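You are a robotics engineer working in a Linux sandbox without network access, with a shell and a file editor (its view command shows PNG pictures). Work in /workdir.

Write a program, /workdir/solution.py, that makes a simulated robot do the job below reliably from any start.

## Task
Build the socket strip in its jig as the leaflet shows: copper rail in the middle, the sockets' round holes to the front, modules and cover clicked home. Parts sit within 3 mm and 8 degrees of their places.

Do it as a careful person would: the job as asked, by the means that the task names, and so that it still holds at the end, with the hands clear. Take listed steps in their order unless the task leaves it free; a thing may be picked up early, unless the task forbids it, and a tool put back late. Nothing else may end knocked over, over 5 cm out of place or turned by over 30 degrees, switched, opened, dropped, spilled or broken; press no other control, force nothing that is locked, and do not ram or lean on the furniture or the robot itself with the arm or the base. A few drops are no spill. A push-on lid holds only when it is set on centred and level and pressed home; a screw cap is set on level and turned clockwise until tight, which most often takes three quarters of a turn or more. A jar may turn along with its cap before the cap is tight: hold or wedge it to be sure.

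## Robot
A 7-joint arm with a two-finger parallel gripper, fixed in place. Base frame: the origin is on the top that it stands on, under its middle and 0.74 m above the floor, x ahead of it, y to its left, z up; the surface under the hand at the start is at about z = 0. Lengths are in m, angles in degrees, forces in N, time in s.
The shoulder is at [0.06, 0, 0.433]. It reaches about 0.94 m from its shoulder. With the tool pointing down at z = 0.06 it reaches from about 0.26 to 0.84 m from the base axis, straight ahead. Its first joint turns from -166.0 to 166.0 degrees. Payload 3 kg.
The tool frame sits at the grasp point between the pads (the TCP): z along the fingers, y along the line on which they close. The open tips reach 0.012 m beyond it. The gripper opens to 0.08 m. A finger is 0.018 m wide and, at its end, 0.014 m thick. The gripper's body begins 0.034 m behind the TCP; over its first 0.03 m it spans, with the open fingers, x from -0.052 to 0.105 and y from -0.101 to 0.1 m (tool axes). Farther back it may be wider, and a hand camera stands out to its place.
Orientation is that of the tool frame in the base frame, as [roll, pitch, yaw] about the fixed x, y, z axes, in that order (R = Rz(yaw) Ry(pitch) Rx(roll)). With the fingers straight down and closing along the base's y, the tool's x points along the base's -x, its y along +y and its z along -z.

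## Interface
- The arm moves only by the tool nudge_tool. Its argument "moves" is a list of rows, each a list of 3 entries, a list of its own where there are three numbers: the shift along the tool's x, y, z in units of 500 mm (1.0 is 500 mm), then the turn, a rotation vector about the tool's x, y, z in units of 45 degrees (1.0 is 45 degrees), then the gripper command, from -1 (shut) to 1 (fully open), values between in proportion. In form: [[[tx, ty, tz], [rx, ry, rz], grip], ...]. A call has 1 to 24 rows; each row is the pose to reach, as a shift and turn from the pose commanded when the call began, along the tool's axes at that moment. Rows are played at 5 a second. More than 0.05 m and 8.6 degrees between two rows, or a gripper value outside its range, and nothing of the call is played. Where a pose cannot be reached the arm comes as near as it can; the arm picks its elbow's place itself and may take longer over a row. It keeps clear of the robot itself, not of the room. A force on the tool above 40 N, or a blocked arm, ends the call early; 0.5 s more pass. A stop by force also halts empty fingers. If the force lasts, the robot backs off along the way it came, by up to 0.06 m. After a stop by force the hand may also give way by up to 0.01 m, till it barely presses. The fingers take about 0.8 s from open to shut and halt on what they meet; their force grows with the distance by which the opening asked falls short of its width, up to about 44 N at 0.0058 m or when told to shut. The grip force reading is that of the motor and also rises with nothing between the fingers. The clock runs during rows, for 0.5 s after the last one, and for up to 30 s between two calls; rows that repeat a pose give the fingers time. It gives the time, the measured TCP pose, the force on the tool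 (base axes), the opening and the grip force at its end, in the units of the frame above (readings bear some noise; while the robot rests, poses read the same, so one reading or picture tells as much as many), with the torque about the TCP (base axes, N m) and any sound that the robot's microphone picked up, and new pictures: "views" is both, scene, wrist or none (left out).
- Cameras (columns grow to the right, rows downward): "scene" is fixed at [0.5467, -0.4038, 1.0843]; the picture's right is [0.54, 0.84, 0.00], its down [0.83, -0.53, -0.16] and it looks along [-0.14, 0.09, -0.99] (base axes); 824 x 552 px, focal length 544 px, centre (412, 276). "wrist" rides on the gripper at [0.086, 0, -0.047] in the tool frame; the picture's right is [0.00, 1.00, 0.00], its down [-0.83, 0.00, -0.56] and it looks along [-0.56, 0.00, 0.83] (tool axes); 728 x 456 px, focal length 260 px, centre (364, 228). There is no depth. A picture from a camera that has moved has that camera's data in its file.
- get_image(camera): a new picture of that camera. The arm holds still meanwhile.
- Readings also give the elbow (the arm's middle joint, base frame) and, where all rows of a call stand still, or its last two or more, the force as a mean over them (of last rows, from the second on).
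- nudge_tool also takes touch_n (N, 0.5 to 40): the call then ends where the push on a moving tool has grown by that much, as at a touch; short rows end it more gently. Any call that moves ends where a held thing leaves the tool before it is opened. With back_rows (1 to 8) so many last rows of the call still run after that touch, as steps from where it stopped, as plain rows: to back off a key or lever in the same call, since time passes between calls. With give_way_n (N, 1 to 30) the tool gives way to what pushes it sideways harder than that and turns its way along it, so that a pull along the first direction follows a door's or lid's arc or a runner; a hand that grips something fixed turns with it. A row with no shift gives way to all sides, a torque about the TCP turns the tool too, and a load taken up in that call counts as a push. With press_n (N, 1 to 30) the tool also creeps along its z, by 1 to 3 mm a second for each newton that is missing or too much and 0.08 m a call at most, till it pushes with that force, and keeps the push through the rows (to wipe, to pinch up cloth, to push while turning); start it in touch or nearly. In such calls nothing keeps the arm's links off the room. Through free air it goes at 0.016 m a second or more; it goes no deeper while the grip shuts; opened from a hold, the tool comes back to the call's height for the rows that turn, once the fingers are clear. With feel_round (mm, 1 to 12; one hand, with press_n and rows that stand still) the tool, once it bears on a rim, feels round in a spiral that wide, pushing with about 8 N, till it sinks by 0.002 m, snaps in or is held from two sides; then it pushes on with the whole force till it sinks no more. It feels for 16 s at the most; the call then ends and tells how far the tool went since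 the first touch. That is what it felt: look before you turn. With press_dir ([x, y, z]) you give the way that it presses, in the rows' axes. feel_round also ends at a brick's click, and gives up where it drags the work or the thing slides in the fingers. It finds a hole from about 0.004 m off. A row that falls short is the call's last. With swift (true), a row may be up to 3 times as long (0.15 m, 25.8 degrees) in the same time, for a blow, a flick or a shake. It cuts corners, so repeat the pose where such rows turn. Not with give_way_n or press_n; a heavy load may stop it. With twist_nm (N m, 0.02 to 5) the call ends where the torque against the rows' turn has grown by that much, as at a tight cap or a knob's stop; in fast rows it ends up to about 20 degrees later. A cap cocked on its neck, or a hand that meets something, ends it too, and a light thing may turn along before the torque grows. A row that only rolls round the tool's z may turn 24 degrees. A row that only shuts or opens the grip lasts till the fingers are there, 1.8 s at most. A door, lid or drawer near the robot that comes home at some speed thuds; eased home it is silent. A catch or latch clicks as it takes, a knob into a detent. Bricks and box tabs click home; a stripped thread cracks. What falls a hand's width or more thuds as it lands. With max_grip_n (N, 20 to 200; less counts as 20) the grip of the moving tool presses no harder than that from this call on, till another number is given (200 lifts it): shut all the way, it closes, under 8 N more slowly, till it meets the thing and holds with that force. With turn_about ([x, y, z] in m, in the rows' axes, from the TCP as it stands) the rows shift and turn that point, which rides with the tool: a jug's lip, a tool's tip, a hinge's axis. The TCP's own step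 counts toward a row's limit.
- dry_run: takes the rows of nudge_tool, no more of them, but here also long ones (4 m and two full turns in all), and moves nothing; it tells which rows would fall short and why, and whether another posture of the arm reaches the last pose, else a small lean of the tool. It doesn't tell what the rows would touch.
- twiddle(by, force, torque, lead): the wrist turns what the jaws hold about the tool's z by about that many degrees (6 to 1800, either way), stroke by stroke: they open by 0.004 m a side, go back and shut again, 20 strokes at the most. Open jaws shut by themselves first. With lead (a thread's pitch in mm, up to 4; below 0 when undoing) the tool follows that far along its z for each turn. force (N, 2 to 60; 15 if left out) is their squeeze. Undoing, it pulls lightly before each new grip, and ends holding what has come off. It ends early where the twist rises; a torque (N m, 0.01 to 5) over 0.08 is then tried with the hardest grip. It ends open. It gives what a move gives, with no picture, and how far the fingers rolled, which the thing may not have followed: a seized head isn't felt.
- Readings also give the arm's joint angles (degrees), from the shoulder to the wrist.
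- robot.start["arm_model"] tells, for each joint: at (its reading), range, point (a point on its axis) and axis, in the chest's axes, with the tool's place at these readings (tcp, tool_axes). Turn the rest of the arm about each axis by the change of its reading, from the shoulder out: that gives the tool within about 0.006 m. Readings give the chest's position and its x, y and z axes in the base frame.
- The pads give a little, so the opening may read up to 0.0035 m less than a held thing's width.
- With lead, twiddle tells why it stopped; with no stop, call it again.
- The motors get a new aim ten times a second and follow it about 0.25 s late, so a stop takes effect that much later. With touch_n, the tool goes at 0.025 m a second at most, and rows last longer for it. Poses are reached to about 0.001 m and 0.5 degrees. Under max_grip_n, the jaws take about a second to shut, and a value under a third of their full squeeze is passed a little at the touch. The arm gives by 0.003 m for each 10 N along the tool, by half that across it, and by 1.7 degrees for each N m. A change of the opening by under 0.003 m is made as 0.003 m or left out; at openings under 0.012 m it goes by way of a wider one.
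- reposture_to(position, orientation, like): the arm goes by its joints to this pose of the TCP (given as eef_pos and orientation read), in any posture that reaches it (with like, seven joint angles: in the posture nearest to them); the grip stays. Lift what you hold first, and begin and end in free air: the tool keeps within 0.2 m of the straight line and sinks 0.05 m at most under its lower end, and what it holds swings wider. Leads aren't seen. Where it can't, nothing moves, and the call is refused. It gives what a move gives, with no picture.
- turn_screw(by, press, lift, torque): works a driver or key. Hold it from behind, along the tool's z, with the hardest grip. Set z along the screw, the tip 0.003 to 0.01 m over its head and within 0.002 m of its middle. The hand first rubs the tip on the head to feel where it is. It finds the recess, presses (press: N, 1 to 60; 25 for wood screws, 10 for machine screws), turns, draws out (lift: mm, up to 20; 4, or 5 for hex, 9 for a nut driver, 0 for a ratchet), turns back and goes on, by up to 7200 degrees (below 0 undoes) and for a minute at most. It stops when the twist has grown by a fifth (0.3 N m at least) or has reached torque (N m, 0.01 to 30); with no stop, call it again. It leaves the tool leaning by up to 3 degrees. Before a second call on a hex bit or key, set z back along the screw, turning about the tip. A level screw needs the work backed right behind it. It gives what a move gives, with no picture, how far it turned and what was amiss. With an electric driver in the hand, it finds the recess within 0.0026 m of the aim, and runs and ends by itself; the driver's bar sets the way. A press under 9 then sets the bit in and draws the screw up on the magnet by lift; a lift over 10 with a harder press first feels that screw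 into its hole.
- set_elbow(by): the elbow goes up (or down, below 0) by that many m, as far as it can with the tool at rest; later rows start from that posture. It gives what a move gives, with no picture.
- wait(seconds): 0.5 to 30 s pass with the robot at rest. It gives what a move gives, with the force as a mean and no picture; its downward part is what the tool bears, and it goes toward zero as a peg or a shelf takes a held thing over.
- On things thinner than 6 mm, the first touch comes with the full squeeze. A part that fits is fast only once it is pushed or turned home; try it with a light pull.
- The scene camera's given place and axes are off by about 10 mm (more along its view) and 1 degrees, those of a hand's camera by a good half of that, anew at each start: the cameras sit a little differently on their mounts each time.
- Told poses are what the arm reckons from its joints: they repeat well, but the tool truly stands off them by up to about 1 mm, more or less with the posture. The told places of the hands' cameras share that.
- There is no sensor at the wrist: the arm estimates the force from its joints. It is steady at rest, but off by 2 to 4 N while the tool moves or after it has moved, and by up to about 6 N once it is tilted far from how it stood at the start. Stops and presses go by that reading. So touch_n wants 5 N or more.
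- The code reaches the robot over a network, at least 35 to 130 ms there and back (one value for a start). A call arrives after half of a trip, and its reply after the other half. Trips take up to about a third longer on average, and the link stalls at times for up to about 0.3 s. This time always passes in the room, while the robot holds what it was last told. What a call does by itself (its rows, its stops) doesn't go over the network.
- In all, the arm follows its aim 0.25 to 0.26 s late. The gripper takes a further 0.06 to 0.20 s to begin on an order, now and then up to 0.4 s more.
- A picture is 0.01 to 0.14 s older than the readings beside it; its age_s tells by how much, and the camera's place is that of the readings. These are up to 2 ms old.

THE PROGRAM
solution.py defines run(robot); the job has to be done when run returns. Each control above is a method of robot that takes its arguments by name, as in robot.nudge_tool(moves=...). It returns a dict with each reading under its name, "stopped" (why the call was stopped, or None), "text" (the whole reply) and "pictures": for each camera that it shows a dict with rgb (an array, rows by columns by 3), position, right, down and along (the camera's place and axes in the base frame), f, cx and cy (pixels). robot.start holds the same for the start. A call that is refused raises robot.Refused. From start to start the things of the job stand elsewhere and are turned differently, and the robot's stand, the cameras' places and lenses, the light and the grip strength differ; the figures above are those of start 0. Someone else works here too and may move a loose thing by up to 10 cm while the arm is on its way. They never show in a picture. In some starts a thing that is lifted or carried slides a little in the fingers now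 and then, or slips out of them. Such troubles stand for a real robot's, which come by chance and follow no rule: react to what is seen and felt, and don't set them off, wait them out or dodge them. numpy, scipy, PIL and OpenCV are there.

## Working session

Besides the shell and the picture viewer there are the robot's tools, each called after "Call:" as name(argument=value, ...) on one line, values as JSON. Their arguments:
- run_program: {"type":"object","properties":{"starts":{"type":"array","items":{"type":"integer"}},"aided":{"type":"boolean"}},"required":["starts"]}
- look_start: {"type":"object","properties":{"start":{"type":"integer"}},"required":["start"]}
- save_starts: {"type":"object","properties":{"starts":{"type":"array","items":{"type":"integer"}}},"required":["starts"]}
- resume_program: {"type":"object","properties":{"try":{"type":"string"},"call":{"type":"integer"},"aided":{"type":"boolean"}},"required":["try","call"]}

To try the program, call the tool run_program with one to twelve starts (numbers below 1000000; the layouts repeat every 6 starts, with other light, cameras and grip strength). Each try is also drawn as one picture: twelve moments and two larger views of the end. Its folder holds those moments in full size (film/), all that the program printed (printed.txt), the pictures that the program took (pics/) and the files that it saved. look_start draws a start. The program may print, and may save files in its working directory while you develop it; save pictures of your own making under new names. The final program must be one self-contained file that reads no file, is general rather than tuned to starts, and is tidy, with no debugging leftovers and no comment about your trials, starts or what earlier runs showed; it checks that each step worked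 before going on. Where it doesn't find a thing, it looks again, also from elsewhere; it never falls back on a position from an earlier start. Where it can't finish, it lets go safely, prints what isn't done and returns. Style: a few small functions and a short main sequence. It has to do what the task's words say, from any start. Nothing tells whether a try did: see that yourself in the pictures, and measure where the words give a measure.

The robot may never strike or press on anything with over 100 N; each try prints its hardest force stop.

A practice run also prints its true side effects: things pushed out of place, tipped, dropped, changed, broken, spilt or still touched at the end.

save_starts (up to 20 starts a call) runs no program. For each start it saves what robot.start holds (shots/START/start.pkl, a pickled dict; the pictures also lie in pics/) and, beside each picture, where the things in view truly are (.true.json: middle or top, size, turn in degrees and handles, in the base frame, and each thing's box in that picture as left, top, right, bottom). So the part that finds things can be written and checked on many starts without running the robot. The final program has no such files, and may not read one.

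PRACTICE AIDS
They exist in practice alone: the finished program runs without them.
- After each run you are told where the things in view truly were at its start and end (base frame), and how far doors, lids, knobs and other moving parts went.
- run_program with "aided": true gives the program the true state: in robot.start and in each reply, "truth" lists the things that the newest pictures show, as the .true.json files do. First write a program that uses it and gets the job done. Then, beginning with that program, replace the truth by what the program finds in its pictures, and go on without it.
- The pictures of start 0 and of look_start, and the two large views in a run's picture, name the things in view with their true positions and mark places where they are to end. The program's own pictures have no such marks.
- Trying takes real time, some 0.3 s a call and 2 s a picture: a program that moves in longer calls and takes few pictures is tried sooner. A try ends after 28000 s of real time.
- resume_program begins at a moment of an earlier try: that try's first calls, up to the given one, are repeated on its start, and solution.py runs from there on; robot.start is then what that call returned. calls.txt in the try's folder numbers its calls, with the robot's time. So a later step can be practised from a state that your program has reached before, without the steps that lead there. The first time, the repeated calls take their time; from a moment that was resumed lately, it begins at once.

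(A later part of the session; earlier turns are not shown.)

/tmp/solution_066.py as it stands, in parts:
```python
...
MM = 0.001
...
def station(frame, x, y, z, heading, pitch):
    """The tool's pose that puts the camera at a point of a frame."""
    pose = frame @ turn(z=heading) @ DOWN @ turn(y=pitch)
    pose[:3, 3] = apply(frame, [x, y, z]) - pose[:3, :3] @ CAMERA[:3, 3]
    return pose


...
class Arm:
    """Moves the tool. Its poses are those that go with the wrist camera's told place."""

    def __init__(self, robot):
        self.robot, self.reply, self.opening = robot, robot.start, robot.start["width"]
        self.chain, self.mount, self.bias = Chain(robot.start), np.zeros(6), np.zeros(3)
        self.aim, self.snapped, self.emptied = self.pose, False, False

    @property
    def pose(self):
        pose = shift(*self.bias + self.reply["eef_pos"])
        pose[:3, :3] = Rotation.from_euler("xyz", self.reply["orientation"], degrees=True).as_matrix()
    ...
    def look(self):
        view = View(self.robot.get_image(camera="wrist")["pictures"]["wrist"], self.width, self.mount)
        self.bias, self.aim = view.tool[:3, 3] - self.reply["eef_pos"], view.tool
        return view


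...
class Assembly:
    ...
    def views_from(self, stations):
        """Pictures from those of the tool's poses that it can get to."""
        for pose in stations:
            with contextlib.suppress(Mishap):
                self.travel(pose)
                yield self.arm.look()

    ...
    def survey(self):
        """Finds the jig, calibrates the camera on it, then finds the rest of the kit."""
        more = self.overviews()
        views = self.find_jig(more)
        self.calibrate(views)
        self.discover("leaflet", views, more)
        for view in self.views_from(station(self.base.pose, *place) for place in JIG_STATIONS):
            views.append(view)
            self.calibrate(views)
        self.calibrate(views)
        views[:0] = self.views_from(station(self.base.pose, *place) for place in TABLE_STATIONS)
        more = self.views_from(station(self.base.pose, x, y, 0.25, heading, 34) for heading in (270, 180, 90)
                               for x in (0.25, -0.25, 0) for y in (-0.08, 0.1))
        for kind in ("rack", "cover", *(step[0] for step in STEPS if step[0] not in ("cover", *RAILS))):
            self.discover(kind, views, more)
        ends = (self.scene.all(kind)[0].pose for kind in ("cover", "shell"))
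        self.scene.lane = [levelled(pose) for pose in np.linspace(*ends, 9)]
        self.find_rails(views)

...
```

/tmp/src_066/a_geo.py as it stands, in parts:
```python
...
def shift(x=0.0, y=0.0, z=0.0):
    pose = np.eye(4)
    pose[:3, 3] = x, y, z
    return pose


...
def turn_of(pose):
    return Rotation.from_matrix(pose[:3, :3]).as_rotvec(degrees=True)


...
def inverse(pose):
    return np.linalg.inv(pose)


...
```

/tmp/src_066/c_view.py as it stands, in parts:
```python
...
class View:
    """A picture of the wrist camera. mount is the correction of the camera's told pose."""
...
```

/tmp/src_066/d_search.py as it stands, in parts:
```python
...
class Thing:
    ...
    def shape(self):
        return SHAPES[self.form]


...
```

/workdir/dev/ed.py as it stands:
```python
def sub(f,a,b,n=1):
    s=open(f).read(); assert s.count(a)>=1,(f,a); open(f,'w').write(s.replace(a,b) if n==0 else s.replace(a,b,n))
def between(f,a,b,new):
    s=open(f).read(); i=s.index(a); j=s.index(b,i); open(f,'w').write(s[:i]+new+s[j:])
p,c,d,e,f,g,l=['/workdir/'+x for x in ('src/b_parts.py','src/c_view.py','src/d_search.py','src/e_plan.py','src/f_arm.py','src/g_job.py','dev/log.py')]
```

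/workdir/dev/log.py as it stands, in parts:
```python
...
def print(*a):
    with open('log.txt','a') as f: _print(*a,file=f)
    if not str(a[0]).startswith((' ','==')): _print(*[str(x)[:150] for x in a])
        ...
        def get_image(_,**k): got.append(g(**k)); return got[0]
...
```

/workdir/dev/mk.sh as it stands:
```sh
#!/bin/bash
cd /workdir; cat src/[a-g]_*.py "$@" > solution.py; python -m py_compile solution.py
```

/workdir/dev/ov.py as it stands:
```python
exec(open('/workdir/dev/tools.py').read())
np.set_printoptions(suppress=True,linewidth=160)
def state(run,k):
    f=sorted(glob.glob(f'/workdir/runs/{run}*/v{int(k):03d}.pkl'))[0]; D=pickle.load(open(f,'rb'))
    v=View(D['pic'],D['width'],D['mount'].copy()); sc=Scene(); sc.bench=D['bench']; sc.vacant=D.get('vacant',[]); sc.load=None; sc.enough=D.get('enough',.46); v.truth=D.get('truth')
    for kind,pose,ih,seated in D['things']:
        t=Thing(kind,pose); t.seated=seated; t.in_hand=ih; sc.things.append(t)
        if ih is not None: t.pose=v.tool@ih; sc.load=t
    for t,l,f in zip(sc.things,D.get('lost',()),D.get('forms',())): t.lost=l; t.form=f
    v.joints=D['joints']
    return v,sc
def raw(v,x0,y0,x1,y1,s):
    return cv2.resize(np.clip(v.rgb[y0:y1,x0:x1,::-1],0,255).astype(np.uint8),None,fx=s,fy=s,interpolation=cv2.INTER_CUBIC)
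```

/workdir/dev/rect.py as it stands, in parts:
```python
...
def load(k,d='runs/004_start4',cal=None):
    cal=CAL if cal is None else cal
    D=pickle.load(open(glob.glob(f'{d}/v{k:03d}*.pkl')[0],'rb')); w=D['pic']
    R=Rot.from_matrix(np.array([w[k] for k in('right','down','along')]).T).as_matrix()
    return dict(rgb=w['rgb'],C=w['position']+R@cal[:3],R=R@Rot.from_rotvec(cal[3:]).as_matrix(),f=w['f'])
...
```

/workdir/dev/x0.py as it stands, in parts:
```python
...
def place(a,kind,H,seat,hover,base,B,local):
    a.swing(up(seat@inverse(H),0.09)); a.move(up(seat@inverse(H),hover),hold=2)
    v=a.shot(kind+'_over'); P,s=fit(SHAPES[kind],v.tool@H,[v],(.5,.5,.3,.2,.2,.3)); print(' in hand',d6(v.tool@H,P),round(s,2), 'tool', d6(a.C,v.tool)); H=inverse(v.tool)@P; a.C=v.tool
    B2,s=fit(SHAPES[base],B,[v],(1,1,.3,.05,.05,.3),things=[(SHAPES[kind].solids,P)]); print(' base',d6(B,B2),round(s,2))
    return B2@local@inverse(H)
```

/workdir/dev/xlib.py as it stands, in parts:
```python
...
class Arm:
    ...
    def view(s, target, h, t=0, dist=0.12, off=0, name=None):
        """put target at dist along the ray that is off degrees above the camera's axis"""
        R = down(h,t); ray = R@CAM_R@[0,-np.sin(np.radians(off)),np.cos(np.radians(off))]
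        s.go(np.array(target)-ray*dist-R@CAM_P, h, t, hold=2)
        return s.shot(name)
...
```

```bash
cd /workdir; cat > solution.py <<'E'
def say(tag, r):
    print(tag, r["eef_pos"], r["orientation"], r["wrist_force"], "w", r["width"], r["joint angles"], r["stopped"], [k for k in r if "reach" in k])
def run(robot):
    say("at", robot.start); print(robot.start["text"])
    g = 0.0239 / 0.04 - 1
    r = robot.nudge_tool(moves=[[[0,0,0],[0,0,0],g]]*3); say("grip", r); print(r["text"])
    r = robot.get_image(camera="wrist"); say("look", r); print(r["pictures"]["wrist"]["position"])
    say("still", robot.nudge_tool(moves=[[[0,0,0],[0,0,0],g]]*3))
    say("down5", robot.nudge_tool(moves=[[[0,0,0.01],[0,0,0],g]]*3))
    say("down5", robot.nudge_tool(moves=[[[0,0,0.01],[0,0,0],g]]*3))
    say("down5", robot.nudge_tool(moves=[[[0,0,0.01],[0,0,0],g]]*3))
    say("up15", robot.nudge_tool(moves=[[[0,0,-0.03],[0,0,0],g]]*3))
    r = robot.get_image(camera="wrist"); say("look", r); print(r["pictures"]["wrist"]["position"])
E
```

```text
(no output)
```

Call:
resume_program(try="066_start140", call=43)

```text
start 140: the program crashed; ended at 91 s after 2 calls; force stops 0; side effects: none; picture: runs/068_start140/film.png
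truly, at the start (base frame, m): bottom shell middle [0.176, -0.364, 0.007], turned 2.0 degrees; brass rail middle [0.4, -0.13, 0.013], turned 0.0 degrees; copper rail middle [0.4, -0.1, 0.013], turned 0.0 degrees; brass rail middle [0.4, -0.16, 0.013], turned 0.0 degrees; cord boot middle [0.754, -0.121, 0.014], turned -6.0 degrees; socket module middle [0.13, -0.247, 0.018], turned -6.0 degrees; socket module middle [0.04, -0.205, 0.018], turned 8.0 degrees; socket module middle [0.256, -0.1, 0.018], turned 31.0 degrees; socket module middle [0.145, -0.152, 0.018], turned -6.0 degrees; switch module middle [0.684, -0.141, 0.019], turned 24.0 degrees; breaker module middle [0.759, -0.294, 0.02], turned 18.0 degrees; charger module middle [0.543, -0.143, 0.018], turned -8.0 degrees; surge module middle [0.658, -0.206, 0.018], turned -10.0 degrees; strip cover middle [0.609, -0.356, 0.016], turned 0.0 degrees; leaflet middle [0.421, 0.053, 0.133], turned 1.0 degrees
truly, at the end (base frame, m): bottom shell middle [0.409, -0.25, 0.015], turned 0.0 degrees; brass rail middle [0.4, -0.13, 0.013], turned 0.0 degrees; copper rail middle [0.4, -0.1, 0.013], turned 0.0 degrees; brass rail middle [0.4, -0.16, 0.013], turned 0.0 degrees; cord boot middle [0.754, -0.121, 0.014], turned -6.0 degrees; socket module middle [0.13, -0.247, 0.018], turned -6.0 degrees; socket module middle [0.04, -0.205, 0.018], turned 8.0 degrees; socket module middle [0.256, -0.1, 0.018], turned 31.0 degrees; socket module middle [0.145, -0.152, 0.018], turned -6.0 degrees; switch module middle [0.684, -0.141, 0.019], turned 24.0 degrees; breaker module middle [0.759, -0.294, 0.02], turned 18.0 degrees; charger module middle [0.543, -0.143, 0.018], turned -8.0 degrees; surge module middle [0.658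, -0.206, 0.018], turned -10.0 degrees; strip cover middle [0.609, -0.356, 0.016], turned 0.0 degrees; leaflet middle [0.421, 0.053, 0.133], turned 1.0 degrees
at [0.3726, -0.1079, 0.0704] [170.2, 0.2, -179.9] [0.1, -0.8, -0.3] w 0.0702 [-41.5, 29.6, 20.8, 158.0, 24.2, -2.6, -47.2] None []
time_s: 89.1
eef_pos: [0.3726, -0.1079, 0.0704]
orientation: [170.2, 0.2, -179.9]
wrist_force: [0.1, -0.8, -0.3]
wrist_torque: [0.11, 0.0, 0.05]
width: 0.0702
grip_force: 0.0
joint angles: [-41.5, 29.6, 20.8, 158.0, 24.2, -2.6, -47.2]
elbow: [0.2471, -0.126, 0.6699]
chest position: [-0.0001, 0.0, 0.4332]
chest axes: [[1.0, 0.0001, 0.0], [-0.0001, 1.0, 0.0], [0.0, 0.0, 1.0]]
grip [0.3726, -0.1083, 0.0704] [169.9, 0.1, -179.9] [0.4, -0.3, -0.4] w 0.0238 [-42.0, 29.6, 21.0, 157.9, 23.9, -2.2, -47.2] None []
time_s: 90.9
eef_pos: [0.3726, -0.1083, 0.0704]
orientation: [169.9, 0.1, -179.9]
wrist_force: [0.4, -0.3, -0.4]
mean force: [0.09, -0.32, -0.49]
wrist_torque: [0.0, 0.0, 0.1]
width: 0.0238
grip_force: 0.0
joint angles: [-42.0, 29.6, 21.0, 157.9, 23.9, -2.2, -47.2]
elbow: [0.246, -0.1268, 0.6698]
joints allow a turn about the tool's z of: [200.0, -240.0]
chest position: [-0.0001, 0.0, 0.4332]
chest axes: [[1.0, 0.0, 0.0], [0.0, 1.0, 0.0], [0.0, 0.0, 1.0]]
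Traceback (most recent call last):
  File "solution.py", line 7, in run
    r = robot.get_image(camera="wrist"); say("look", r); print(r["pictures"]["wrist"]["position"])
                                         ~~~^^^^^^^^^^^
  File "solution.py", line 2, in say
    print(tag, r["eef_pos"], r["orientation"], r["wrist_force"], "w", r["width"], r["joint angles"], r["stopped"], [k for k in r if "reach" in k])
               ~^^^^^^^^^^^
KeyError: 'eef_pos'
```

```bash
cd /workdir; cp /tmp/solution_066.py solution.py; grep -h "swing" runs/05[5-9]*/log.txt runs/06*/log.txt | grep -o "off [0-9.]*" | sort | uniq -c | sort -k3,3n; grep -n "swing" -A8 dev/log.py | head -30
```

```text
    332 off 0.0
    611 off 1.0
    246 off 2.0
    104 off 3.0
     65 off 4.0
     45 off 5.0
     32 off 6.0
     12 off 7.0
      9 off 8.0
      3 off 9.0
      5 off 10.0
      1 off 19.0
      2 off 27.0
      1 off 73.0
39:@_wrap(Arm,'swing')
40-def _(old,s,q,**kw):
41-    g=s.robot.reposture_to; rb=s.robot
42-    class R:
43-        Refused=rb.Refused; nudge_tool=staticmethod(rb.nudge_tool)
44-        def reposture_to(_,**k):
45-            try: return g(**k)
46-            except rb.Refused as e: print(' '*bool(kw)+'!   refused',str(e),s.joints.round()); raise
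47:    s.robot=R(); r=old(s,q,**kw); s.robot=rb; print('    swing' if r else '!   swing',q.round(),s.joints.round() if np.abs(s.joints-q).max()>10 else '','off',np.abs(s.joints-q).max().round(),f'z{s.pose[2,3]*1000:.0f}',_tail(s)); return r
48-_gi=Grasp.__init__
49-def _g(s,k,*w): _gi(s,k,*w); s.way=tuple(int(x) for x in w[:4])
50-Grasp.__init__=_g
51-@_wrap(Assembly,'__init__')
52-def _(old,s,r): _J[0]=s; pickle.dump({k:v for k,v in r.start.items() if k!='pictures'},open('start.pkl','wb')); old(s,r)
53-@_wrap(Scene,'best_fit')
54-def _(old,s,t,*a):
55-    r=old(s,t,*a); s.last=getattr(s,'last',[])+[round(float(r[1]),2)]; return r
```

```bash
cd /workdir; python - <<'E'
exec(open('/workdir/dev/ov.py').read())
import json
from PIL import Image
def tool(f):
    J=json.load(open(f)); J['rgb']=np.zeros((4,4,3)); T=View(J,.01,np.zeros(6)).tool
    return (T[:3,3]*1000).round(1),Rotation.from_matrix(T[:3,:3]).as_euler('xyz',degrees=True).round(1),J['age_s']
for d in ('067_start140','068_start140'):
    for f in sorted(glob.glob(f'runs/{d}/pics/*_wrist.json'))[-4:]: print(f,*tool(f))
for f in sorted(glob.glob('runs/066_start140/pics/*_wrist.json'))[:24]: print(f,*tool(f))
E
sed -n 38,52p runs/066_start140/calls.txt; cat runs/068_start140/calls.txt | tail -4
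```

```text
runs/067_start140/pics/060_wrist.json [ 372.5 -100.5   26.2] [ 170.    -0.3 -179.8] 0.033
runs/067_start140/pics/063_wrist.json [ 372.6 -100.5   26.2] [ 170.    -0.3 -179.8] 0.033
runs/067_start140/pics/065_wrist.json [ 372.9 -108.5   71.2] [ 170.1   -0.2 -179.9] 0.035
runs/068_start140/pics/056_wrist.json [ 375.6 -106.2   62.8] [ 169.9    0.1 -179.9] 0.048
runs/066_start140/pics/000_wrist.json [ 469.5 -131.5  286.8] [ 179.9    0.  -179.9] 0.052
runs/066_start140/pics/005_wrist.json [ 364.2 -334.7  455.9] [-179.9  -34.    47.4] 0.053
runs/066_start140/pics/007_wrist.json [ 421.1 -272.2  455.5] [-179.9  -34.  -132.4] 0.024
runs/066_start140/pics/010_wrist.json [ 401.6 -221.1  221.5] [-179.9  -25.2  -89.8] 0.052
runs/066_start140/pics/012_wrist.json [ 402.  -209.5  153.6] [179.9  -0.1 -89.7] 0.04
runs/066_start140/pics/014_wrist.json [ 464.  -214.9  113.5] [-179.9    0.2 -134.8] 0.028
runs/066_start140/pics/017_wrist.json [ 390.3 -247.7   92.9] [ 179.8   -0.2 -179.8] 0.049
runs/066_start140/pics/019_wrist.json [ 464.8 -279.8  153. ] [-179.9    0.1  134.9] 0.023
runs/066_start140/pics/021_wrist.json [ 402.3 -285.8  153.6] [179.9  -0.   90. ] 0.031
runs/066_start140/pics/024_wrist.json [ 288.5 -269.1  213.4] [179.9 -34.  150.1] 0.044
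runs/066_start140/pics/026_wrist.json [ 551.7 -209.4  213.6] [179.9 -33.9  90.4] 0.052
runs/066_start140/pics/029_wrist.json [ 552.4 -285.3  213.5] [-180.   -34.   -89.7] 0.046
runs/066_start140/pics/034_wrist.json [ 171.5 -362.1   50.9] [-179.9    0.  -177.7] 0.025
runs/066_start140/pics/043_wrist.json [ 404.1 -247.9   59.2] [ 179.9    0.  -179.7] 0.023
runs/066_start140/pics/051_wrist.json [ 402.  -249.    64.9] [-180.     0.   179.9] 0.027
runs/066_start140/pics/055_wrist.json [ 375.6 -106.1   62.8] [ 169.9    0.1 -179.9] 0.048
runs/066_start140/pics/064_wrist.json [ 451.8 -252.5  113.2] [-179.7  -25.1   89.9] 0.05
runs/066_start140/pics/068_wrist.json [401.8 -39.8 113.7] [-179.7  -25.   -90. ] 0.023
runs/066_start140/pics/072_wrist.json [ 407.5 -195.9  112.8] [ 179.9  -25.1 -179.8] 0.033
runs/066_start140/pics/075_wrist.json [ 402.2 -136.6   51.3] [-179.9   -0.    90. ] 0.022
runs/066_start140/pics/078_wrist.json [ 376.2 -105.9   62.4] [170.   -0.  179.9] 0.042
runs/066_start140/pics/086_wrist.json [ 451.4 -252.4  113.3] [-179.8  -25.    90. ] 0.039
runs/066_start140/pics/091_wrist.json [401.  -39.4 113.5] [-179.9  -25.1  -89.9] 0.036
runs/066_start140/pics/094_wrist.json [ 407.7 -196.3  113.4] [-179.9  -25.1  179.7] 0.036
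38 83.4 s nudge_tool
39 84.2 s nudge_tool
40 85.9 s nudge_tool
41 87.1 s nudge_tool
42 87.1 s get_image
43 89.1 s reposture_to
44 90.9 s nudge_tool
45 90.9 s get_image
46 92.5 s nudge_tool
47 94.9 s nudge_tool
48 96.2 s nudge_tool
49 97.2 s nudge_tool
50 98.5 s nudge_tool
51 101.2 s reposture_to
52 101.3 s get_image
42 87.1 s get_image
43 89.1 s reposture_to
44 90.9 s nudge_tool
45 90.9 s get_image
```

Call:
save_starts(starts=[140])

```text
shots/140: start.pkl, pics/000_scene.true.json, pics/000_wrist.true.json
```

```bash
cd /workdir; cat > /tmp/bias.py <<'E'
exec(open('/workdir/dev/ov.py').read())
import json
rows=[]
for f in sorted(glob.glob('shots/*/start.pkl'),key=lambda f:int(f.split('/')[1])):
    S=pickle.load(open(f,'rb')); v=View(S['pictures']['wrist'],.08,np.zeros(6))
    T=shift(*S['eef_pos']); T[:3,:3]=Rotation.from_euler('xyz',S['orientation'],degrees=True).as_matrix()
    D=inverse(T)@v.tool
    print(f.split('/')[1],(D[:3,3]*1000).round(1),turn_of(D).round(2),round(v.focal,1),S['pictures']['wrist']['rgb'].shape[:2],S['eef_pos'])
E
python /tmp/bias.py; echo; for d in runs/05[5-9]* runs/06[1]*; do [ -f $d/log.txt ] && echo $d $(grep -o "bias \[.*\]" $d/log.txt | sed -n '1p;12p;20p'); done | cut -c1-130 | tail -50
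```

```text
0 [-1.4 -0.3 -0.4] [-0.05  0.    0.09] 259.5 (456, 728) [0.4197, -0.2275, 0.3309]
1 [-1.1  0.2 -0.7] [ 0.05  0.03 -0.03] 259.5 (456, 728) [0.2503, -0.3756, 0.2719]
2 [ 1.1  0.1 -0.3] [-0.17  0.03  0.11] 259.5 (456, 728) [0.3439, -0.3429, 0.2532]
3 [ 0.2 -0.8 -0.4] [-0.05 -0.01  0.04] 259.5 (456, 728) [0.2914, -0.4213, 0.3174]
4 [-0.8  0.9 -0.8] [ 0.06 -0.06 -0.02] 259.5 (456, 728) [0.5112, 0.0371, 0.3275]
5 [-0.5 -1.1 -0.3] [0.01 0.06 0.09] 259.5 (456, 728) [0.1605, -0.5106, 0.2705]
6 [ 0.9 -0.6 -0.4] [-0.   -0.01  0.07] 259.5 (456, 728) [0.3273, -0.4262, 0.3362]
7 [-1.5 -0.  -0.5] [ 0.01 -0.07  0.06] 259.5 (456, 728) [-0.0963, -0.4029, 0.2435]
8 [ 0.8 -0.2 -0.3] [0.05 0.02 0.02] 259.5 (456, 728) [0.4784, -0.081, 0.3202]
9 [ 1.2  0.1 -0.3] [ 0.03  0.02 -0.01] 259.5 (456, 728) [0.3647, -0.3089, 0.2865]
10 [ 0.3 -1.4 -0.2] [-0.02 -0.04  0.01] 259.5 (456, 728) [0.4774, 0.0837, 0.3332]
11 [-1.4 -0.1 -0.5] [-0.02 -0.1   0.06] 259.5 (456, 728) [0.4437, -0.1971, 0.3219]
12 [-0.2  0.6 -0.3] [-0.02  0.06  0.08] 259.5 (456, 728) [0.18, -0.398, 0.3363]
13 [ 0.5 -0.5 -0.3] [-0.03 -0.03 -0.11] 259.5 (456, 728) [0.3551, -0.3305, 0.2988]
14 [-1.2 -0.4 -0.7] [-0.03  0.02 -0.05] 259.5 (456, 728) [0.3565, -0.2457, 0.3289]
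15 [-1.5 -0.5 -0.4] [ 0.03  0.01 -0.04] 259.5 (456, 728) [0.38, -0.309, 0.3302]
16 [-0.3 -1.  -0.7] [ 0.03 -0.03 -0.01] 259.5 (456, 728) [0.3573, -0.4301, 0.2974]
17 [ 0.7  0.7 -0.3] [-0.05 -0.09  0.01] 259.5 (456, 728) [0.5209, -0.0325, 0.2409]
18 [ 0.9  0.1 -0.1] [-0.11  0.05  0.02] 259.5 (456, 728) [0.4836, 0.0368, 0.2902]
19 [-0.7 -0.8 -0.3] [0.05 0.   0.06] 259.5 (456, 728) [0.0392, -0.4725, 0.3011]
20 [-0.9  0.8 -0.3] [-0.01  0.12 -0.06] 259.5 (456, 728) [0.4573, 0.0643, 0.3199]
21 [-0.9 -1.  -0.3] [ 0.05  0.06 -0.  ] 259.5 (456, 728) [0.3132, -0.371, 0.2741]
22 [0.2 1.2 0.1] [-0.02  0.   -0.1 ] 259.5 (456, 728) [0.451, -0.1788, 0.3176]
23 [-0.1  1.  -0.4] [-0.11  0.02  0.08] 259.5 (456, 728) [0.4803, 0.0681, 0.3179]
24 [-0.4 -1.4 -0.2] [0.01 0.01 0.05] 259.5 (456, 728) [0.5047, -0.0491, 0.2843]
25 [ 0.2  1.1 -0.4] [-0.14 -0.01  0.08] 259.5 (456, 728) [0.1503, -0.5281, 0.2639]
26 [-0.9 -0.4 -0.3] [0.12 0.09 0.  ] 259.5 (456, 728) [0.1219, -0.427, 0.3427]
27 [-1.3  0.5 -0.5] [ 0.04 -0.06 -0.05] 259.5 (456, 728) [0.2238, -0.3642, 0.2396]
28 [ 0.6  0.2 -0.1] [ 0.01  0.04 -0.09] 259.5 (456, 728) [0.1766, -0.3751, 0.3235]
29 [-0.9 -0.7 -0.6] [-0.03 -0.    0.03] 259.5 (456, 728) [0.5008, 0.0454, 0.341]
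30 [-0.4  1.1 -0.2] [-0.11  0.03  0.07] 259.5 (456, 728) [0.1833, -0.443, 0.2935]
31 [ 0.2 -0.9 -0.5] [-0.    0.01 -0.05] 259.5 (456, 728) [0.3239, -0.3749, 0.303]
140 [-3.   1.   7.8] [-0.07 -0.01  0.  ] 259.5 (456, 728) [0.4665, -0.1325, 0.2946]

runs/055_start110 bias [-0.3 1.1 0.3]
runs/056_start110 bias [-0.3 1. 0.5]
runs/057_start110 bias [-0.3 1. 0.5] bias [-0.4 1.6 0.5]
runs/058_start110 bias [-0.4 1.2 0.3]
runs/059_start115 bias [-0.7 1. 0.1] bias [-0.4 1.2 0.3] bias [-0.3 1.1 0.3]
runs/059_start116 bias [-1. 0.9 0.1] bias [-0.4 0.7 0.2] bias [-0.2 0.9 0.2]
runs/059_start117 bias [-0.6 0.1 0.2] bias [-0.5 0.6 0.2] bias [-0.3 0.4 -0. ]
runs/059_start118 bias [-0.7 0.8 0.3] bias [0. 1.4 0.3] bias [0.4 1.2 0.4]
runs/059_start119 bias [-1.4 0.2 0.1] bias [-0.5 0.5 0.4] bias [-0.7 0.5 0.4]
runs/059_start120 bias [0.7 1. 0.3] bias [-3. -0.6 -1.1] bias [-2.9 -0.8 -1.1]
runs/059_start121 bias [ 0.9 -0.6 -0. ] bias [1. 0.2 0.1] bias [ 1.3 -0.4 0.2]
runs/059_start122 bias [0.4 0.8 0.2] bias [0.9 0.9 0.5] bias [0.6 0.6 0.4]
runs/059_start123 bias [-1.4 -0.3 0.1] bias [-1.1 -0.2 0.5] bias [-1. 0.1 0.1]
runs/059_start124 bias [1. 0.3 0.1] bias [1.3 0.7 0.3] bias [1.4 0.7 0.5]
runs/059_start125 bias [-0.8 0.6 0.1] bias [-0.6 0.9 0.5] bias [-0. 1.1 0.8]
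runs/059_start126 bias [-0.7 0.6 0.1] bias [-0.6 1.1 0.3] bias [-0.1 0.9 0.2]
runs/061_start127 bias [-0.9 0.4 0.1] bias [-1.1 1.2 0.5] bias [-0.7 1.1 0.6]
runs/061_start128 bias [ 1. -0.1 0.2] bias [1.2 0. 0.2] bias [1.1 0.3 0.3]
```

Call:
save_starts(starts=[120,139,141,142,143,144,145,146,147,148,149,150,100,101,102,103,104,105,106,107])

```text
shots/120: start.pkl, pics/000_scene.true.json, pics/000_wrist.true.json
shots/139: start.pkl, pics/000_scene.true.json, pics/000_wrist.true.json
shots/141: start.pkl, pics/000_scene.true.json, pics/000_wrist.true.json
shots/142: start.pkl, pics/000_scene.true.json, pics/000_wrist.true.json
shots/143: start.pkl, pics/000_scene.true.json, pics/000_wrist.true.json
shots/144: start.pkl, pics/000_scene.true.json, pics/000_wrist.true.json
shots/145: start.pkl, pics/000_scene.true.json, pics/000_wrist.true.json
shots/146: start.pkl, pics/000_scene.true.json, pics/000_wrist.true.json
shots/147: start.pkl, pics/000_scene.true.json, pics/000_wrist.true.json
shots/148: start.pkl, pics/000_scene.true.json, pics/000_wrist.true.json
shots/149: start.pkl, pics/000_scene.true.json, pics/000_wrist.true.json
shots/150: start.pkl, pics/000_scene.true.json, pics/000_wrist.true.json
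shots/100: start.pkl, pics/000_scene.true.json, pics/000_wrist.true.json
shots/101: start.pkl, pics/000_scene.true.json, pics/000_wrist.true.json
shots/102: start.pkl, pics/000_scene.true.json, pics/000_wrist.true.json
shots/103: start.pkl, pics/000_scene.true.json, pics/000_wrist.true.json
shots/104: start.pkl, pics/000_scene.true.json, pics/000_wrist.true.json
shots/105: start.pkl, pics/000_scene.true.json, pics/000_wrist.true.json
shots/106: start.pkl, pics/000_scene.true.json, pics/000_wrist.true.json
shots/107: start.pkl, pics/000_scene.true.json, pics/000_wrist.true.json
```

```bash
cd /workdir; python /tmp/bias.py | tail -21; cat > /tmp/bias2.py <<'E'
exec(open('/workdir/dev/ov.py').read())
import re
for d in sorted(glob.glob('runs/0[3-6]*')):
    if not os.path.exists(d+'/log.txt') or not os.path.exists(d+'/v012.pkl') or not os.path.exists(d+'/start.pkl'): continue
    L=re.findall(r'look v(\d+) bias \[(.*?)\]',open(d+'/log.txt').read())[:11]
    if len(L)<11: continue
    A=[];y=[]
    for k,b in L:
        D=pickle.load(open(f'{d}/v{int(k):03d}.pkl','rb')); P=dict(D['pic']); P['rgb']=np.zeros((4,4,3)); v=View(P,.01,np.zeros(6))
        A.append(np.hstack([np.eye(3),v.tool[:3,:3]])); y+=list(map(float,b.split()))
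    A=np.vstack(A); x=np.linalg.lstsq(A,y,rcond=None)[0]
    print(d[5:],'b',x[:3].round(1),'c',x[3:].round(1),'rms',np.std(A@x-y).round(2),'mount',D['mount'].round(1))
E
python /tmp/bias2.py | tail -75 | cut -c1-120
python - <<'E'
import cv2,numpy as np
a=cv2.imread('/workdir/runs/066_start140/pics/055_wrist.png'); b=cv2.imread('/workdir/runs/066_start146/pics/060_wrist.png')
cv2.imwrite('/tmp/m.png',np.hstack([a,b]))
E
```

```text
100 [ 0.4 -0.4 -0.3] [-0.03 -0.01  0.06] 259.5 (456, 728) [0.2553, -0.352, 0.3219]
101 [-0.8 -1.1 -0.4] [0.01 0.07 0.04] 259.5 (456, 728) [0.1035, -0.5016, 0.3271]
102 [ 0.9 -0.5 -0.1] [-0.06  0.13 -0.05] 259.5 (456, 728) [0.5598, -0.0055, 0.246]
103 [-0.4  0.6 -0.4] [ 0.09 -0.02  0.07] 259.5 (456, 728) [-0.025, -0.4499, 0.2851]
104 [ 0.1  1.  -0.2] [0.07 0.01 0.02] 259.5 (456, 728) [0.3886, -0.2902, 0.3133]
105 [ 0.8 -1.  -0.3] [-0.02 -0.04  0.04] 259.5 (456, 728) [0.4772, 0.0873, 0.304]
106 [-0.3 -0.6 -0.6] [ 0.02 -0.04 -0.11] 259.5 (456, 728) [0.4847, -0.0204, 0.2968]
107 [ 0.6  0.2 -0.1] [0.09 0.06 0.  ] 259.5 (456, 728) [0.3732, -0.4132, 0.3323]
120 [ 3.  -0.8  1.1] [ 0.03 -0.04 -0.03] 259.5 (456, 728) [0.4505, -0.1799, 0.3253]
139 [ 1.   0.8 -0.3] [-0.06 -0.01  0.02] 259.5 (456, 728) [0.3101, -0.2864, 0.3119]
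140 [-3.   1.   7.8] [-0.07 -0.01  0.  ] 259.5 (456, 728) [0.4665, -0.1325, 0.2946]
141 [-1.3 -0.1 -0.5] [0.09 0.04 0.03] 259.5 (456, 728) [0.4843, 0.0331, 0.3192]
142 [-0.   1.6 -0.4] [-0.06 -0.02  0.02] 259.5 (456, 728) [0.4759, -0.2156, 0.3204]
143 [-1.3  0.3 -0.1] [0.04 0.1  0.12] 259.5 (456, 728) [0.4331, -0.2191, 0.3461]
144 [-0.4 -0.8 -0.7] [ 0.03 -0.03  0.02] 259.5 (456, 728) [0.3472, -0.3399, 0.2711]
145 [ 0.2 -1.3 -0.2] [ 0.   -0.01  0.13] 259.5 (456, 728) [0.1392, -0.5082, 0.3112]
146 [-0.  -1.1 -0.5] [-0.01 -0.01 -0.1 ] 259.5 (456, 728) [0.381, -0.3013, 0.2564]
147 [ 0.2  1.  -0.5] [0.02 0.02 0.06] 259.5 (456, 728) [0.4852, -0.0012, 0.2555]
148 [-1.2 -0.3 -0.2] [-0.02 -0.03  0.09] 259.5 (456, 728) [0.4853, -0.0021, 0.2877]
149 [-0.4 -1.  -0.4] [ 0.03  0.03 -0.01] 259.5 (456, 728) [0.405, -0.1925, 0.3202]
150 [ 0.5 -0.8 -0.1] [-0.03  0.06  0.08] 259.5 (456, 728) [0.2398, -0.3992, 0.2468]
040_start61 b [-0.  -0.8  0.1] c [-0.2 -0.  -0.1] rms 0.14 mount [ 7.1 -1.2 -4.9  0.4  0.3 -0.3]
040_start62 b [-0.1 -0.9  0.2] c [-0.2 -0.1 -0.1] rms 0.19 mount [ 3.1 -1.1  2.1 -0.1 -0.3  0.1]
040_start63 b [-0.4 -1.2 -0.2] c [-0.1 -0.1 -0.4] rms 0.15 mount [-2.6 -1.3 12.4 -0.1  0.5 -0.1]
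041_start57 b [0.  0.8 0. ] c [-0.3  0.  -0.1] rms 0.17 mount [ 2.2  3.5  3.7 -0.2 -0.3 -0. ]
041_start65 b [0.9 0.9 0.2] c [-0.2 -0.1 -0.3] rms 0.16 mount [ 5.  -3.   8.8  0.9  0.1 -0.1]
041_start66 b [-0.1  1.  -0.1] c [-0.2 -0.1 -0.4] rms 0.13 mount [ -2.5  -2.6 -10.2   0.2   0.3  -0.1]
042_start67 b [-0.8  0.5 -0. ] c [-0.2 -0.1 -0.5] rms 0.2 mount [ 2.2  4.6  6.6  0.2  0.7 -0.2]
042_start68 b [ 0.4 -0.9 -0.6] c [-0.1  0.1 -1. ] rms 0.27 mount [2.7 1.9 5.3 0.1 0.1 0.7]
042_start69 b [-1.  -0.1 -0.1] c [-0.3 -0.  -0.4] rms 0.15 mount [-0.9 -0.5  1.7 -0.   0.5 -0.2]
042_start70 b [-1.  -0.5  0.3] c [-0.2  0.1 -0.1] rms 0.17 mount [-0.6  0.5 -1.8 -0.4 -0.2 -0.9]
042_start71 b [-1.3  0.4 -0.1] c [-0.3  0.  -0.4] rms 0.17 mount [-5.8 -5.1 -6.7 -0.1  0.3 -0. ]
042_start72 b [-1.2 -0.2 -0.5] c [-0.1 -0.1 -0.7] rms 0.22 mount [-1.9 -4.3  3.   0.  -0.9 -0.1]
042_start73 b [-0.4  0.6  0.1] c [-0.2 -0.  -0.4] rms 0.11 mount [-5.   3.   2.2  0.1  0.4  0.8]
042_start74 b [ 0.7  0.9 -0.1] c [-0.2  0.  -0.4] rms 0.17 mount [-0.5  1.1 -2.9 -0.6  1.   0.3]
042_start75 b [-1.   0.2 -0.6] c [-0.  -0.1 -1. ] rms 0.15 mount [ 2.3  5.3 -4.7  0.2 -0.6  0.5]
042_start76 b [-1.1 -0.8 -0.1] c [-0.3  0.2 -0.4] rms 0.14 mount [-0.2  3.8 17.5 -0.3 -0.   0. ]
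042_start77 b [0.7 0.4 0.3] c [-0.2  0.1 -0.2] rms 0.22 mount [-2.3  1.4 -1.  -0.  -0.  -0.5]
042_start78 b [-0.9  0.7 -0.1] c [-0.2  0.  -0.5] rms 0.17 mount [-3.   5.  -1.  -0.3 -0.5 -0.4]
043_start71 b [-1.2  0.4 -0.2] c [-0.2  0.  -0.5] rms 0.18 mount [-5.8 -5.1 -6.7 -0.1  0.3 -0. ]
044_start71 b [-1.1  0.3 -0. ] c [-0.2 -0.1 -0.4] rms 0.31 mount [-5.8 -5.1 -6.7 -0.1  0.3 -0. ]
046_start59 b [-0.5 -0.7  0.4] c [-0.4  0.1 -0.1] rms 0.13 mount [-2.6  1.8 -8.7  0.5 -0.  -0.2]
047_start79 b [-0.3  1.   0.6] c [-0.3  0.   0.2] rms 0.13 mount [-6.5 -3.4 -8.7 -0.5 -0.2 -0.7]
047_start80 b [ 1.   0.4 -0.4] c [-0.  -0.1 -0.6] rms 0.23 mount [ 1.7  5.4  5.9 -0.7  0.  -0.4]
047_start81 b [ 0.8  0.8 -0.1] c [-0.2 -0.  -0.4] rms 0.23 mount [-0.2  5.2 -8.8  0.3  0.1  0.1]
047_start82 b [-0.6  0.2 -0.1] c [-0.2  0.1 -0.5] rms 0.2 mount [-1.6  1.3  0.1 -0.1 -0.5  0.1]
047_start83 b [ 0.1 -0.8 -0. ] c [-0.2  0.  -0.4] rms 0.17 mount [3.1 1.6 4.2 0.1 0.4 0.4]
047_start84 b [ 0.2 -1.1 -0.3] c [-0.1  0.2 -0.6] rms 0.18 mount [-1.8  1.3 12.  -0.1 -0.3 -0.1]
047_start85 b [-0.7 -0.9  0. ] c [-0.2 -0.2 -0.3] rms 0.14 mount [-4.1  6.1 -0.2  0.6  0.4 -0. ]
047_start86 b [-0.7 -0.7 -0.4] c [ 0.1 -0.1 -0.8] rms 0.24 mount [ 3.2  0.6 -0.3  0.1  0.8  0.6]
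047_start87 b [-1.  -0.6  0.3] c [-0.2 -0.  -0.1] rms 0.13 mount [ 0.6 -4.1  0.2  0.9  0.  -0.4]
047_start88 b [-0.5  0.8  0. ] c [-0.1 -0.  -0.4] rms 0.19 mount [-3.6  0.1 -0.7  0.2 -0.3 -0.2]
047_start89 b [ 0.2  1.2 -0.1] c [-0.2  0.  -0.5] rms 0.19 mount [ 2.4 -1.6 -6.  -0.1 -0.3 -0.3]
047_start90 b [ 1.  -0.7  0.1] c [-0.3  0.  -0.2] rms 0.16 mount [-1.4  3.2 -8.3  0.4 -0.8 -0.2]
048_start89 b [0.3 1.1 0.2] c [-0.3 -0.1 -0.2] rms 0.16 mount [ 2.4 -1.6 -6.  -0.1 -0.3 -0.3]
050_start100 b [-0.7 -0.5  0.1] c [-0.2 -0.  -0.2] rms 0.16 mount [-2.6 -1.7  3.   0.6 -0.3  0.1]
050_start101 b [ 0.6 -1.   0.1] c [-0.2  0.  -0.3] rms 0.16 mount [ 1.2  2.5 -3.7 -0.  -0.4  0.2]
050_start107 b [-1.1 -0.   0.3] c [-0.3  0.  -0.1] rms 0.13 mount [ -2.   -3.9 -12.7  -0.3  -0.4   0.3]
050_start91 b [-1.4  0.5 -0.3] c [-0.1 -0.  -0.6] rms 0.12 mount [-0.9  1.5  8.6  0.9  0.1 -0.7]
050_start92 b [-0.3 -1.   0. ] c [-0.2  0.1 -0.3] rms 0.17 mount [-0.4  4.1  6.2  0.   0.1  0. ]
050_start93 b [0.9 0.9 0.1] c [-0.3 -0.1 -0.3] rms 0.16 mount [-0.3  1.  -0.5 -0.2 -0.3  0.2]
050_start94 b [-0.1 -1.   0.1] c [-0.3 -0.1 -0.3] rms 0.14 mount [-4.9  1.4 -5.4 -0.1  0.3  0.5]
050_start95 b [-0.7  1.   0.1] c [-0.2 -0.1 -0.2] rms 0.13 mount [-5.1 -1.2  2.9  0.3  0.4 -0.2]
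050_start96 b [ 1.2 -0.3 -0.2] c [-0.2  0.1 -0.6] rms 0.15 mount [ 3.1 -3.7 -1.4 -0.4  0.  -0.2]
050_start97 b [-0.8  1.1  0.4] c [-0.4  0.1 -0. ] rms 0.17 mount [-4.4  2.3 -9.6  0.5  0.4  0.2]
050_start98 b [-0.9  0.5  0.2] c [-0.3  0.1 -0.2] rms 0.18 mount [ 4.7  0.8  3.   0.1 -1.2  0.7]
050_start99 b [0.7 0.7 0.5] c [-0.4  0.   0.2] rms 0.19 mount [ 4.6 -2.3  9.7  0.8  0.3 -1.1]
053_start100 b [-0.7 -0.4 -0.2] c [-0.2  0.  -0.5] rms 0.14 mount [-2.6 -1.7  3.   0.6 -0.3  0.1]
054_start102 b [-1.1 -0.5 -0.2] c [-0.1  0.  -0.5] rms 0.19 mount [  3.3   2.6 -10.2  -0.2  -0.4   0.3]
054_start103 b [ 0.3  0.9 -0.1] c [-0.3 -0.2 -0.4] rms 0.17 mount [ 5.  -0.5  3.1 -0.  -0.7 -0.1]
054_start104 b [-0.6  1.1 -0. ] c [-0.2 -0.  -0.4] rms 0.16 mount [-1.3 -0.4 -8.4 -0.3 -0.1 -0.3]
054_start105 b [-1.1 -0.9  0.3] c [-0.4 -0.1 -0.1] rms 0.19 mount [ 1.9  0.9  2.3  0.5 -0.3 -0.4]
054_start106 b [ 0.  -1.1 -0.1] c [-0.2  0.2 -0.4] rms 0.21 mount [-3.4  0.8 -2.2  0.3 -0.2  0.1]
054_start108 b [ 0.2  0.9 -0.2] c [-0.1  0.1 -0.7] rms 0.18 mount [ 0.9  4.   0.6 -0.3  0.1 -0.3]
054_start109 b [-0.7 -0.2 -0.2] c [-0.1 -0.  -0.5] rms 0.16 mount [-8.1 -2.8 -0.6  0.  -0.3  0.2]
054_start110 b [-0.3  1.2 -0.4] c [-0.   0.  -0.6] rms 0.19 mount [-1.   2.9  2.2  0.6  0.1 -0. ]
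054_start111 b [ 0.9  0.7 -0.2] c [-0.1  0.1 -0.6] rms 0.18 mount [ 4.6  2.7 -0.4 -0.4  0.7 -0.1]
054_start112 b [-0.4  0.8 -0. ] c [-0.2  0.  -0.4] rms 0.22 mount [ 5.4  1.2  3.5  0.1  0.3 -0.4]
054_start113 b [-0.6  1.1 -0.2] c [-0.2  0.  -0.4] rms 0.18 mount [-5.5  0.1 -1.1  0.1 -0.1 -0.1]
054_start114 b [ 1.5  0.3 -0.1] c [-0.1  0.  -0.4] rms 0.15 mount [ 7.2 -0.8 -5.6 -0.2  0.3  0.1]
057_start110 b [-0.3  1.3  0.1] c [-0.3  0.1 -0.3] rms 0.21 mount [-1.   2.9  2.2  0.6  0.1 -0. ]
059_start115 b [-0.4  1.1  0.3] c [-0.3  0.1 -0. ] rms 0.15 mount [-3.7 -1.2  8.7 -0.   0.1  0. ]
059_start116 b [-0.7  1.  -0.2] c [-0.2 -0.  -0.5] rms 0.15 mount [-1.8  2.3 -2.9  1.  -0.2  0.2]
059_start117 b [-0.6  0.6 -0. ] c [-0.2 -0.  -0.4] rms 0.2 mount [-2.8  4.4  4.4 -0.4  0.3 -0.2]
059_start118 b [-0.3  1.2 -0.2] c [-0.2  0.  -0.5] rms 0.17 mount [ 7.2  4.7  4.1  0.   0.5 -0.2]
059_start119 b [-1.1  0.4 -0.2] c [-0.3 -0.1 -0.4] rms 0.28 mount [ 3.4  5.4  1.5 -0.   0.4 -0.7]
059_start120 b [-1.  -0.8  0.2] c [2.2 0.1 1.6] rms 0.17 mount [ 4.1 10.5 -1.9 -0.  -0.3 -0.7]
059_start121 b [ 1.1 -0.3 -0.2] c [-0.2  0.1 -0.5] rms 0.14 mount [ 1.6  1.6 -1.9  0.1  0.2  0.2]
059_start122 b [0.7 1.  0.3] c [-0.2 -0.1 -0.1] rms 0.19 mount [ 1.9 -0.8  9.2  0.   0.1 -0. ]
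059_start123 b [-1.2 -0.1 -0.1] c [-0.2 -0.  -0.3] rms 0.17 mount [-4.3  1.8  6.7 -0.3  0.4 -0.1]
059_start124 b [1.1 0.5 0.2] c [-0.2  0.1 -0.1] rms 0.18 mount [-0.5 -1.7 -0.8 -0.  -0.4 -0.1]
059_start125 b [-0.5  1.2 -0.3] c [-0.1 -0.  -0.6] rms 0.16 mount [  3.1   1.3 -11.7  -0.6   0.1   0.6]
059_start126 b [-0.6  1.1  0.1] c [-0.2  0.1 -0.3] rms 0.24 mount [-0.9 -2.6  4.3 -0.6  0.3  0.3]
061_start127 b [-0.6  0.7 -0.1] c [-0.2 -0.1 -0.5] rms 0.14 mount [ 1.4  4.2 -8.   0.5 -0.8  0.6]
061_start128 b [ 1.1  0.1 -0.1] c [-0.1 -0.1 -0.4] rms 0.17 mount [-0.5 -3.6  4.4  0.6 -0.8  0.3]
064_start128 b [ 1.1  0.  -0.2] c [-0.1 -0.1 -0.5] rms 0.16 mount [-0.5 -3.6  4.4  0.6 -0.8  0.3]
```

View /tmp/m.png

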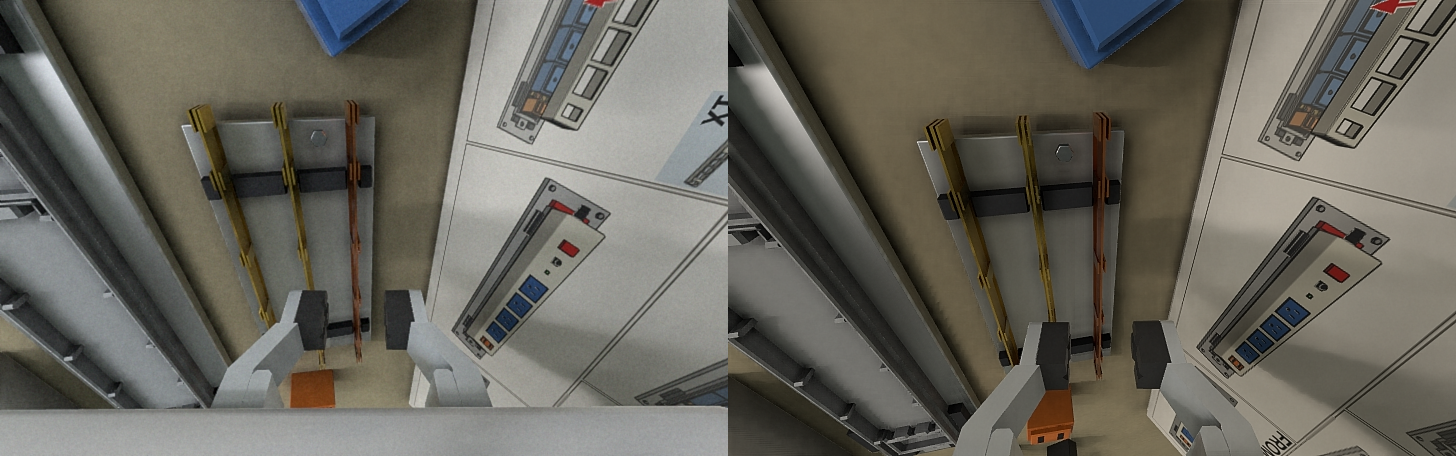

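```bash
cd /workdir; cat > /tmp/e2.py <<'E'
exec(open('dev/ed.py').read())
sub(f,'''    """Moves the tool. Its poses are those that go with the wrist camera's told place."""
''','''    """Moves the tool. Its poses are those that go with the wrist camera's told place.
    offset is how far, in the tool's frame, that place lies from the camera's usual one."""
''')
sub(f,'''        self.aim, self.snapped, self.emptied = self.pose, False, False
''','''        self.offset, self.looks = np.zeros(3), []
        self.aim, self.snapped, self.emptied = self.pose, False, False
''')
sub(f,'''        self.bias, self.aim = view.tool[:3, 3] - self.reply["eef_pos"], view.tool
        return view
''','''        view.tool = view.tool @ shift(*-self.offset)
        self.bias, self.aim = view.tool[:3, 3] - self.reply["eef_pos"], view.tool
        self.looks.append(np.c_[np.eye(3), view.tool[:3, :3], self.bias])
        return view

    def measure_offset(self):
        """The offset is that part of the bias in the pictures so far which turned with the hand."""
        rows = np.vstack(self.looks)
        offset = np.linalg.lstsq(rows[:, :6], rows[:, 6], rcond=0.01)[0][3:]
        if np.linalg.norm(offset) > 1.5 * MM:
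            self.offset = offset
''')
sub(g,'''        more = self.views_from(station(self.base.pose, x, y, 0.25, heading, 34) for heading in (270, 180, 90)
''','''        self.arm.measure_offset()
        more = self.views_from(station(self.base.pose, x, y, 0.25, heading, 34) for heading in (270, 180, 90)
''')
E
python /tmp/e2.py; dev/mk.sh; awk 'length>120' solution.py | wc -l; diff /tmp/solution_066.py solution.py; cat > /tmp/t_off.py <<'E'
exec(open('/workdir/solution.py').read())
import json,glob
# the survey's real hand angles of one run, with the offset and bias seen at its start
class R:
    start=__import__('pickle').load(open('/workdir/shots/140/start.pkl','rb'))
    def get_image(s,camera): return {'pictures':{'wrist':s.pic}}
r=R(); a=Arm(r); rng=np.random.default_rng(0)
for f in sorted(glob.glob('/workdir/runs/066_start140/pics/*_wrist.json'))[1:13]:
    J=json.load(open(f)); J['rgb']=np.zeros((4,4,3)); r.pic=J; T=View(J,.01,np.zeros(6)).tool
    a.reply={**r.start,'eef_pos':list((T@shift(.003,-.001,-.0078))[:3,3]+[.0005,-.001,0]+rng.normal(size=3)*.00017)}
    if len(a.looks)==11: a.measure_offset()
    a.look()
print(a.offset*1000,a.bias*1000,np.linalg.svd(np.vstack(a.looks[:11])[:,:6])[1])
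E
python /tmp/t_off.py
```

```text
0
1097c1097,1098
<     """Moves the tool. Its poses are those that go with the wrist camera's told place."""
---
>     """Moves the tool. Its poses are those that go with the wrist camera's told place.
>     offset is how far, in the tool's frame, that place lies from the camera's usual one."""
1101a1103
>         self.offset, self.looks = np.zeros(3), []
1165a1168
>         view.tool = view.tool @ shift(*-self.offset)
1166a1170
>         self.looks.append(np.c_[np.eye(3), view.tool[:3, :3], self.bias])
1168a1173,1179
>     def measure_offset(self):
>         """The offset is that part of the bias in the pictures so far which turned with the hand."""
>         rows = np.vstack(self.looks)
>         offset = np.linalg.lstsq(rows[:, :6], rows[:, 6], rcond=0.01)[0][3:]
>         if np.linalg.norm(offset) > 1.5 * MM:
>             self.offset = offset
> 
1282a1294
>         self.arm.measure_offset()
[-3.08705819  0.93218536  8.00797889] [-0.68175963  1.02807627  0.14742602] [4.64403656 3.78221886 3.76200733 2.80130342 2.77395394 0.65796996]
```

```bash
cd /workdir; cp solution.py /tmp/solution_069.py; rm -rf /tmp/src_069; cp -r src /tmp/src_069; tail -14 solution.py
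```

```text
        self.arm.move(raised(self.arm.aim, 0.1))


def run(robot):
    job, steps = Assembly(robot), list(STEPS)
    try:
        job.survey()
        while steps:
            kind, *place = steps[0]
            job.install(kind, shift(*np.multiply(place, MM)))
            del steps[0]
    except (Failure, robot.Refused) as failure:
        print(f"Stopped, as {failure}. Not put in: {', '.join(step[0] for step in steps)}.")
    job.stand_down()
```

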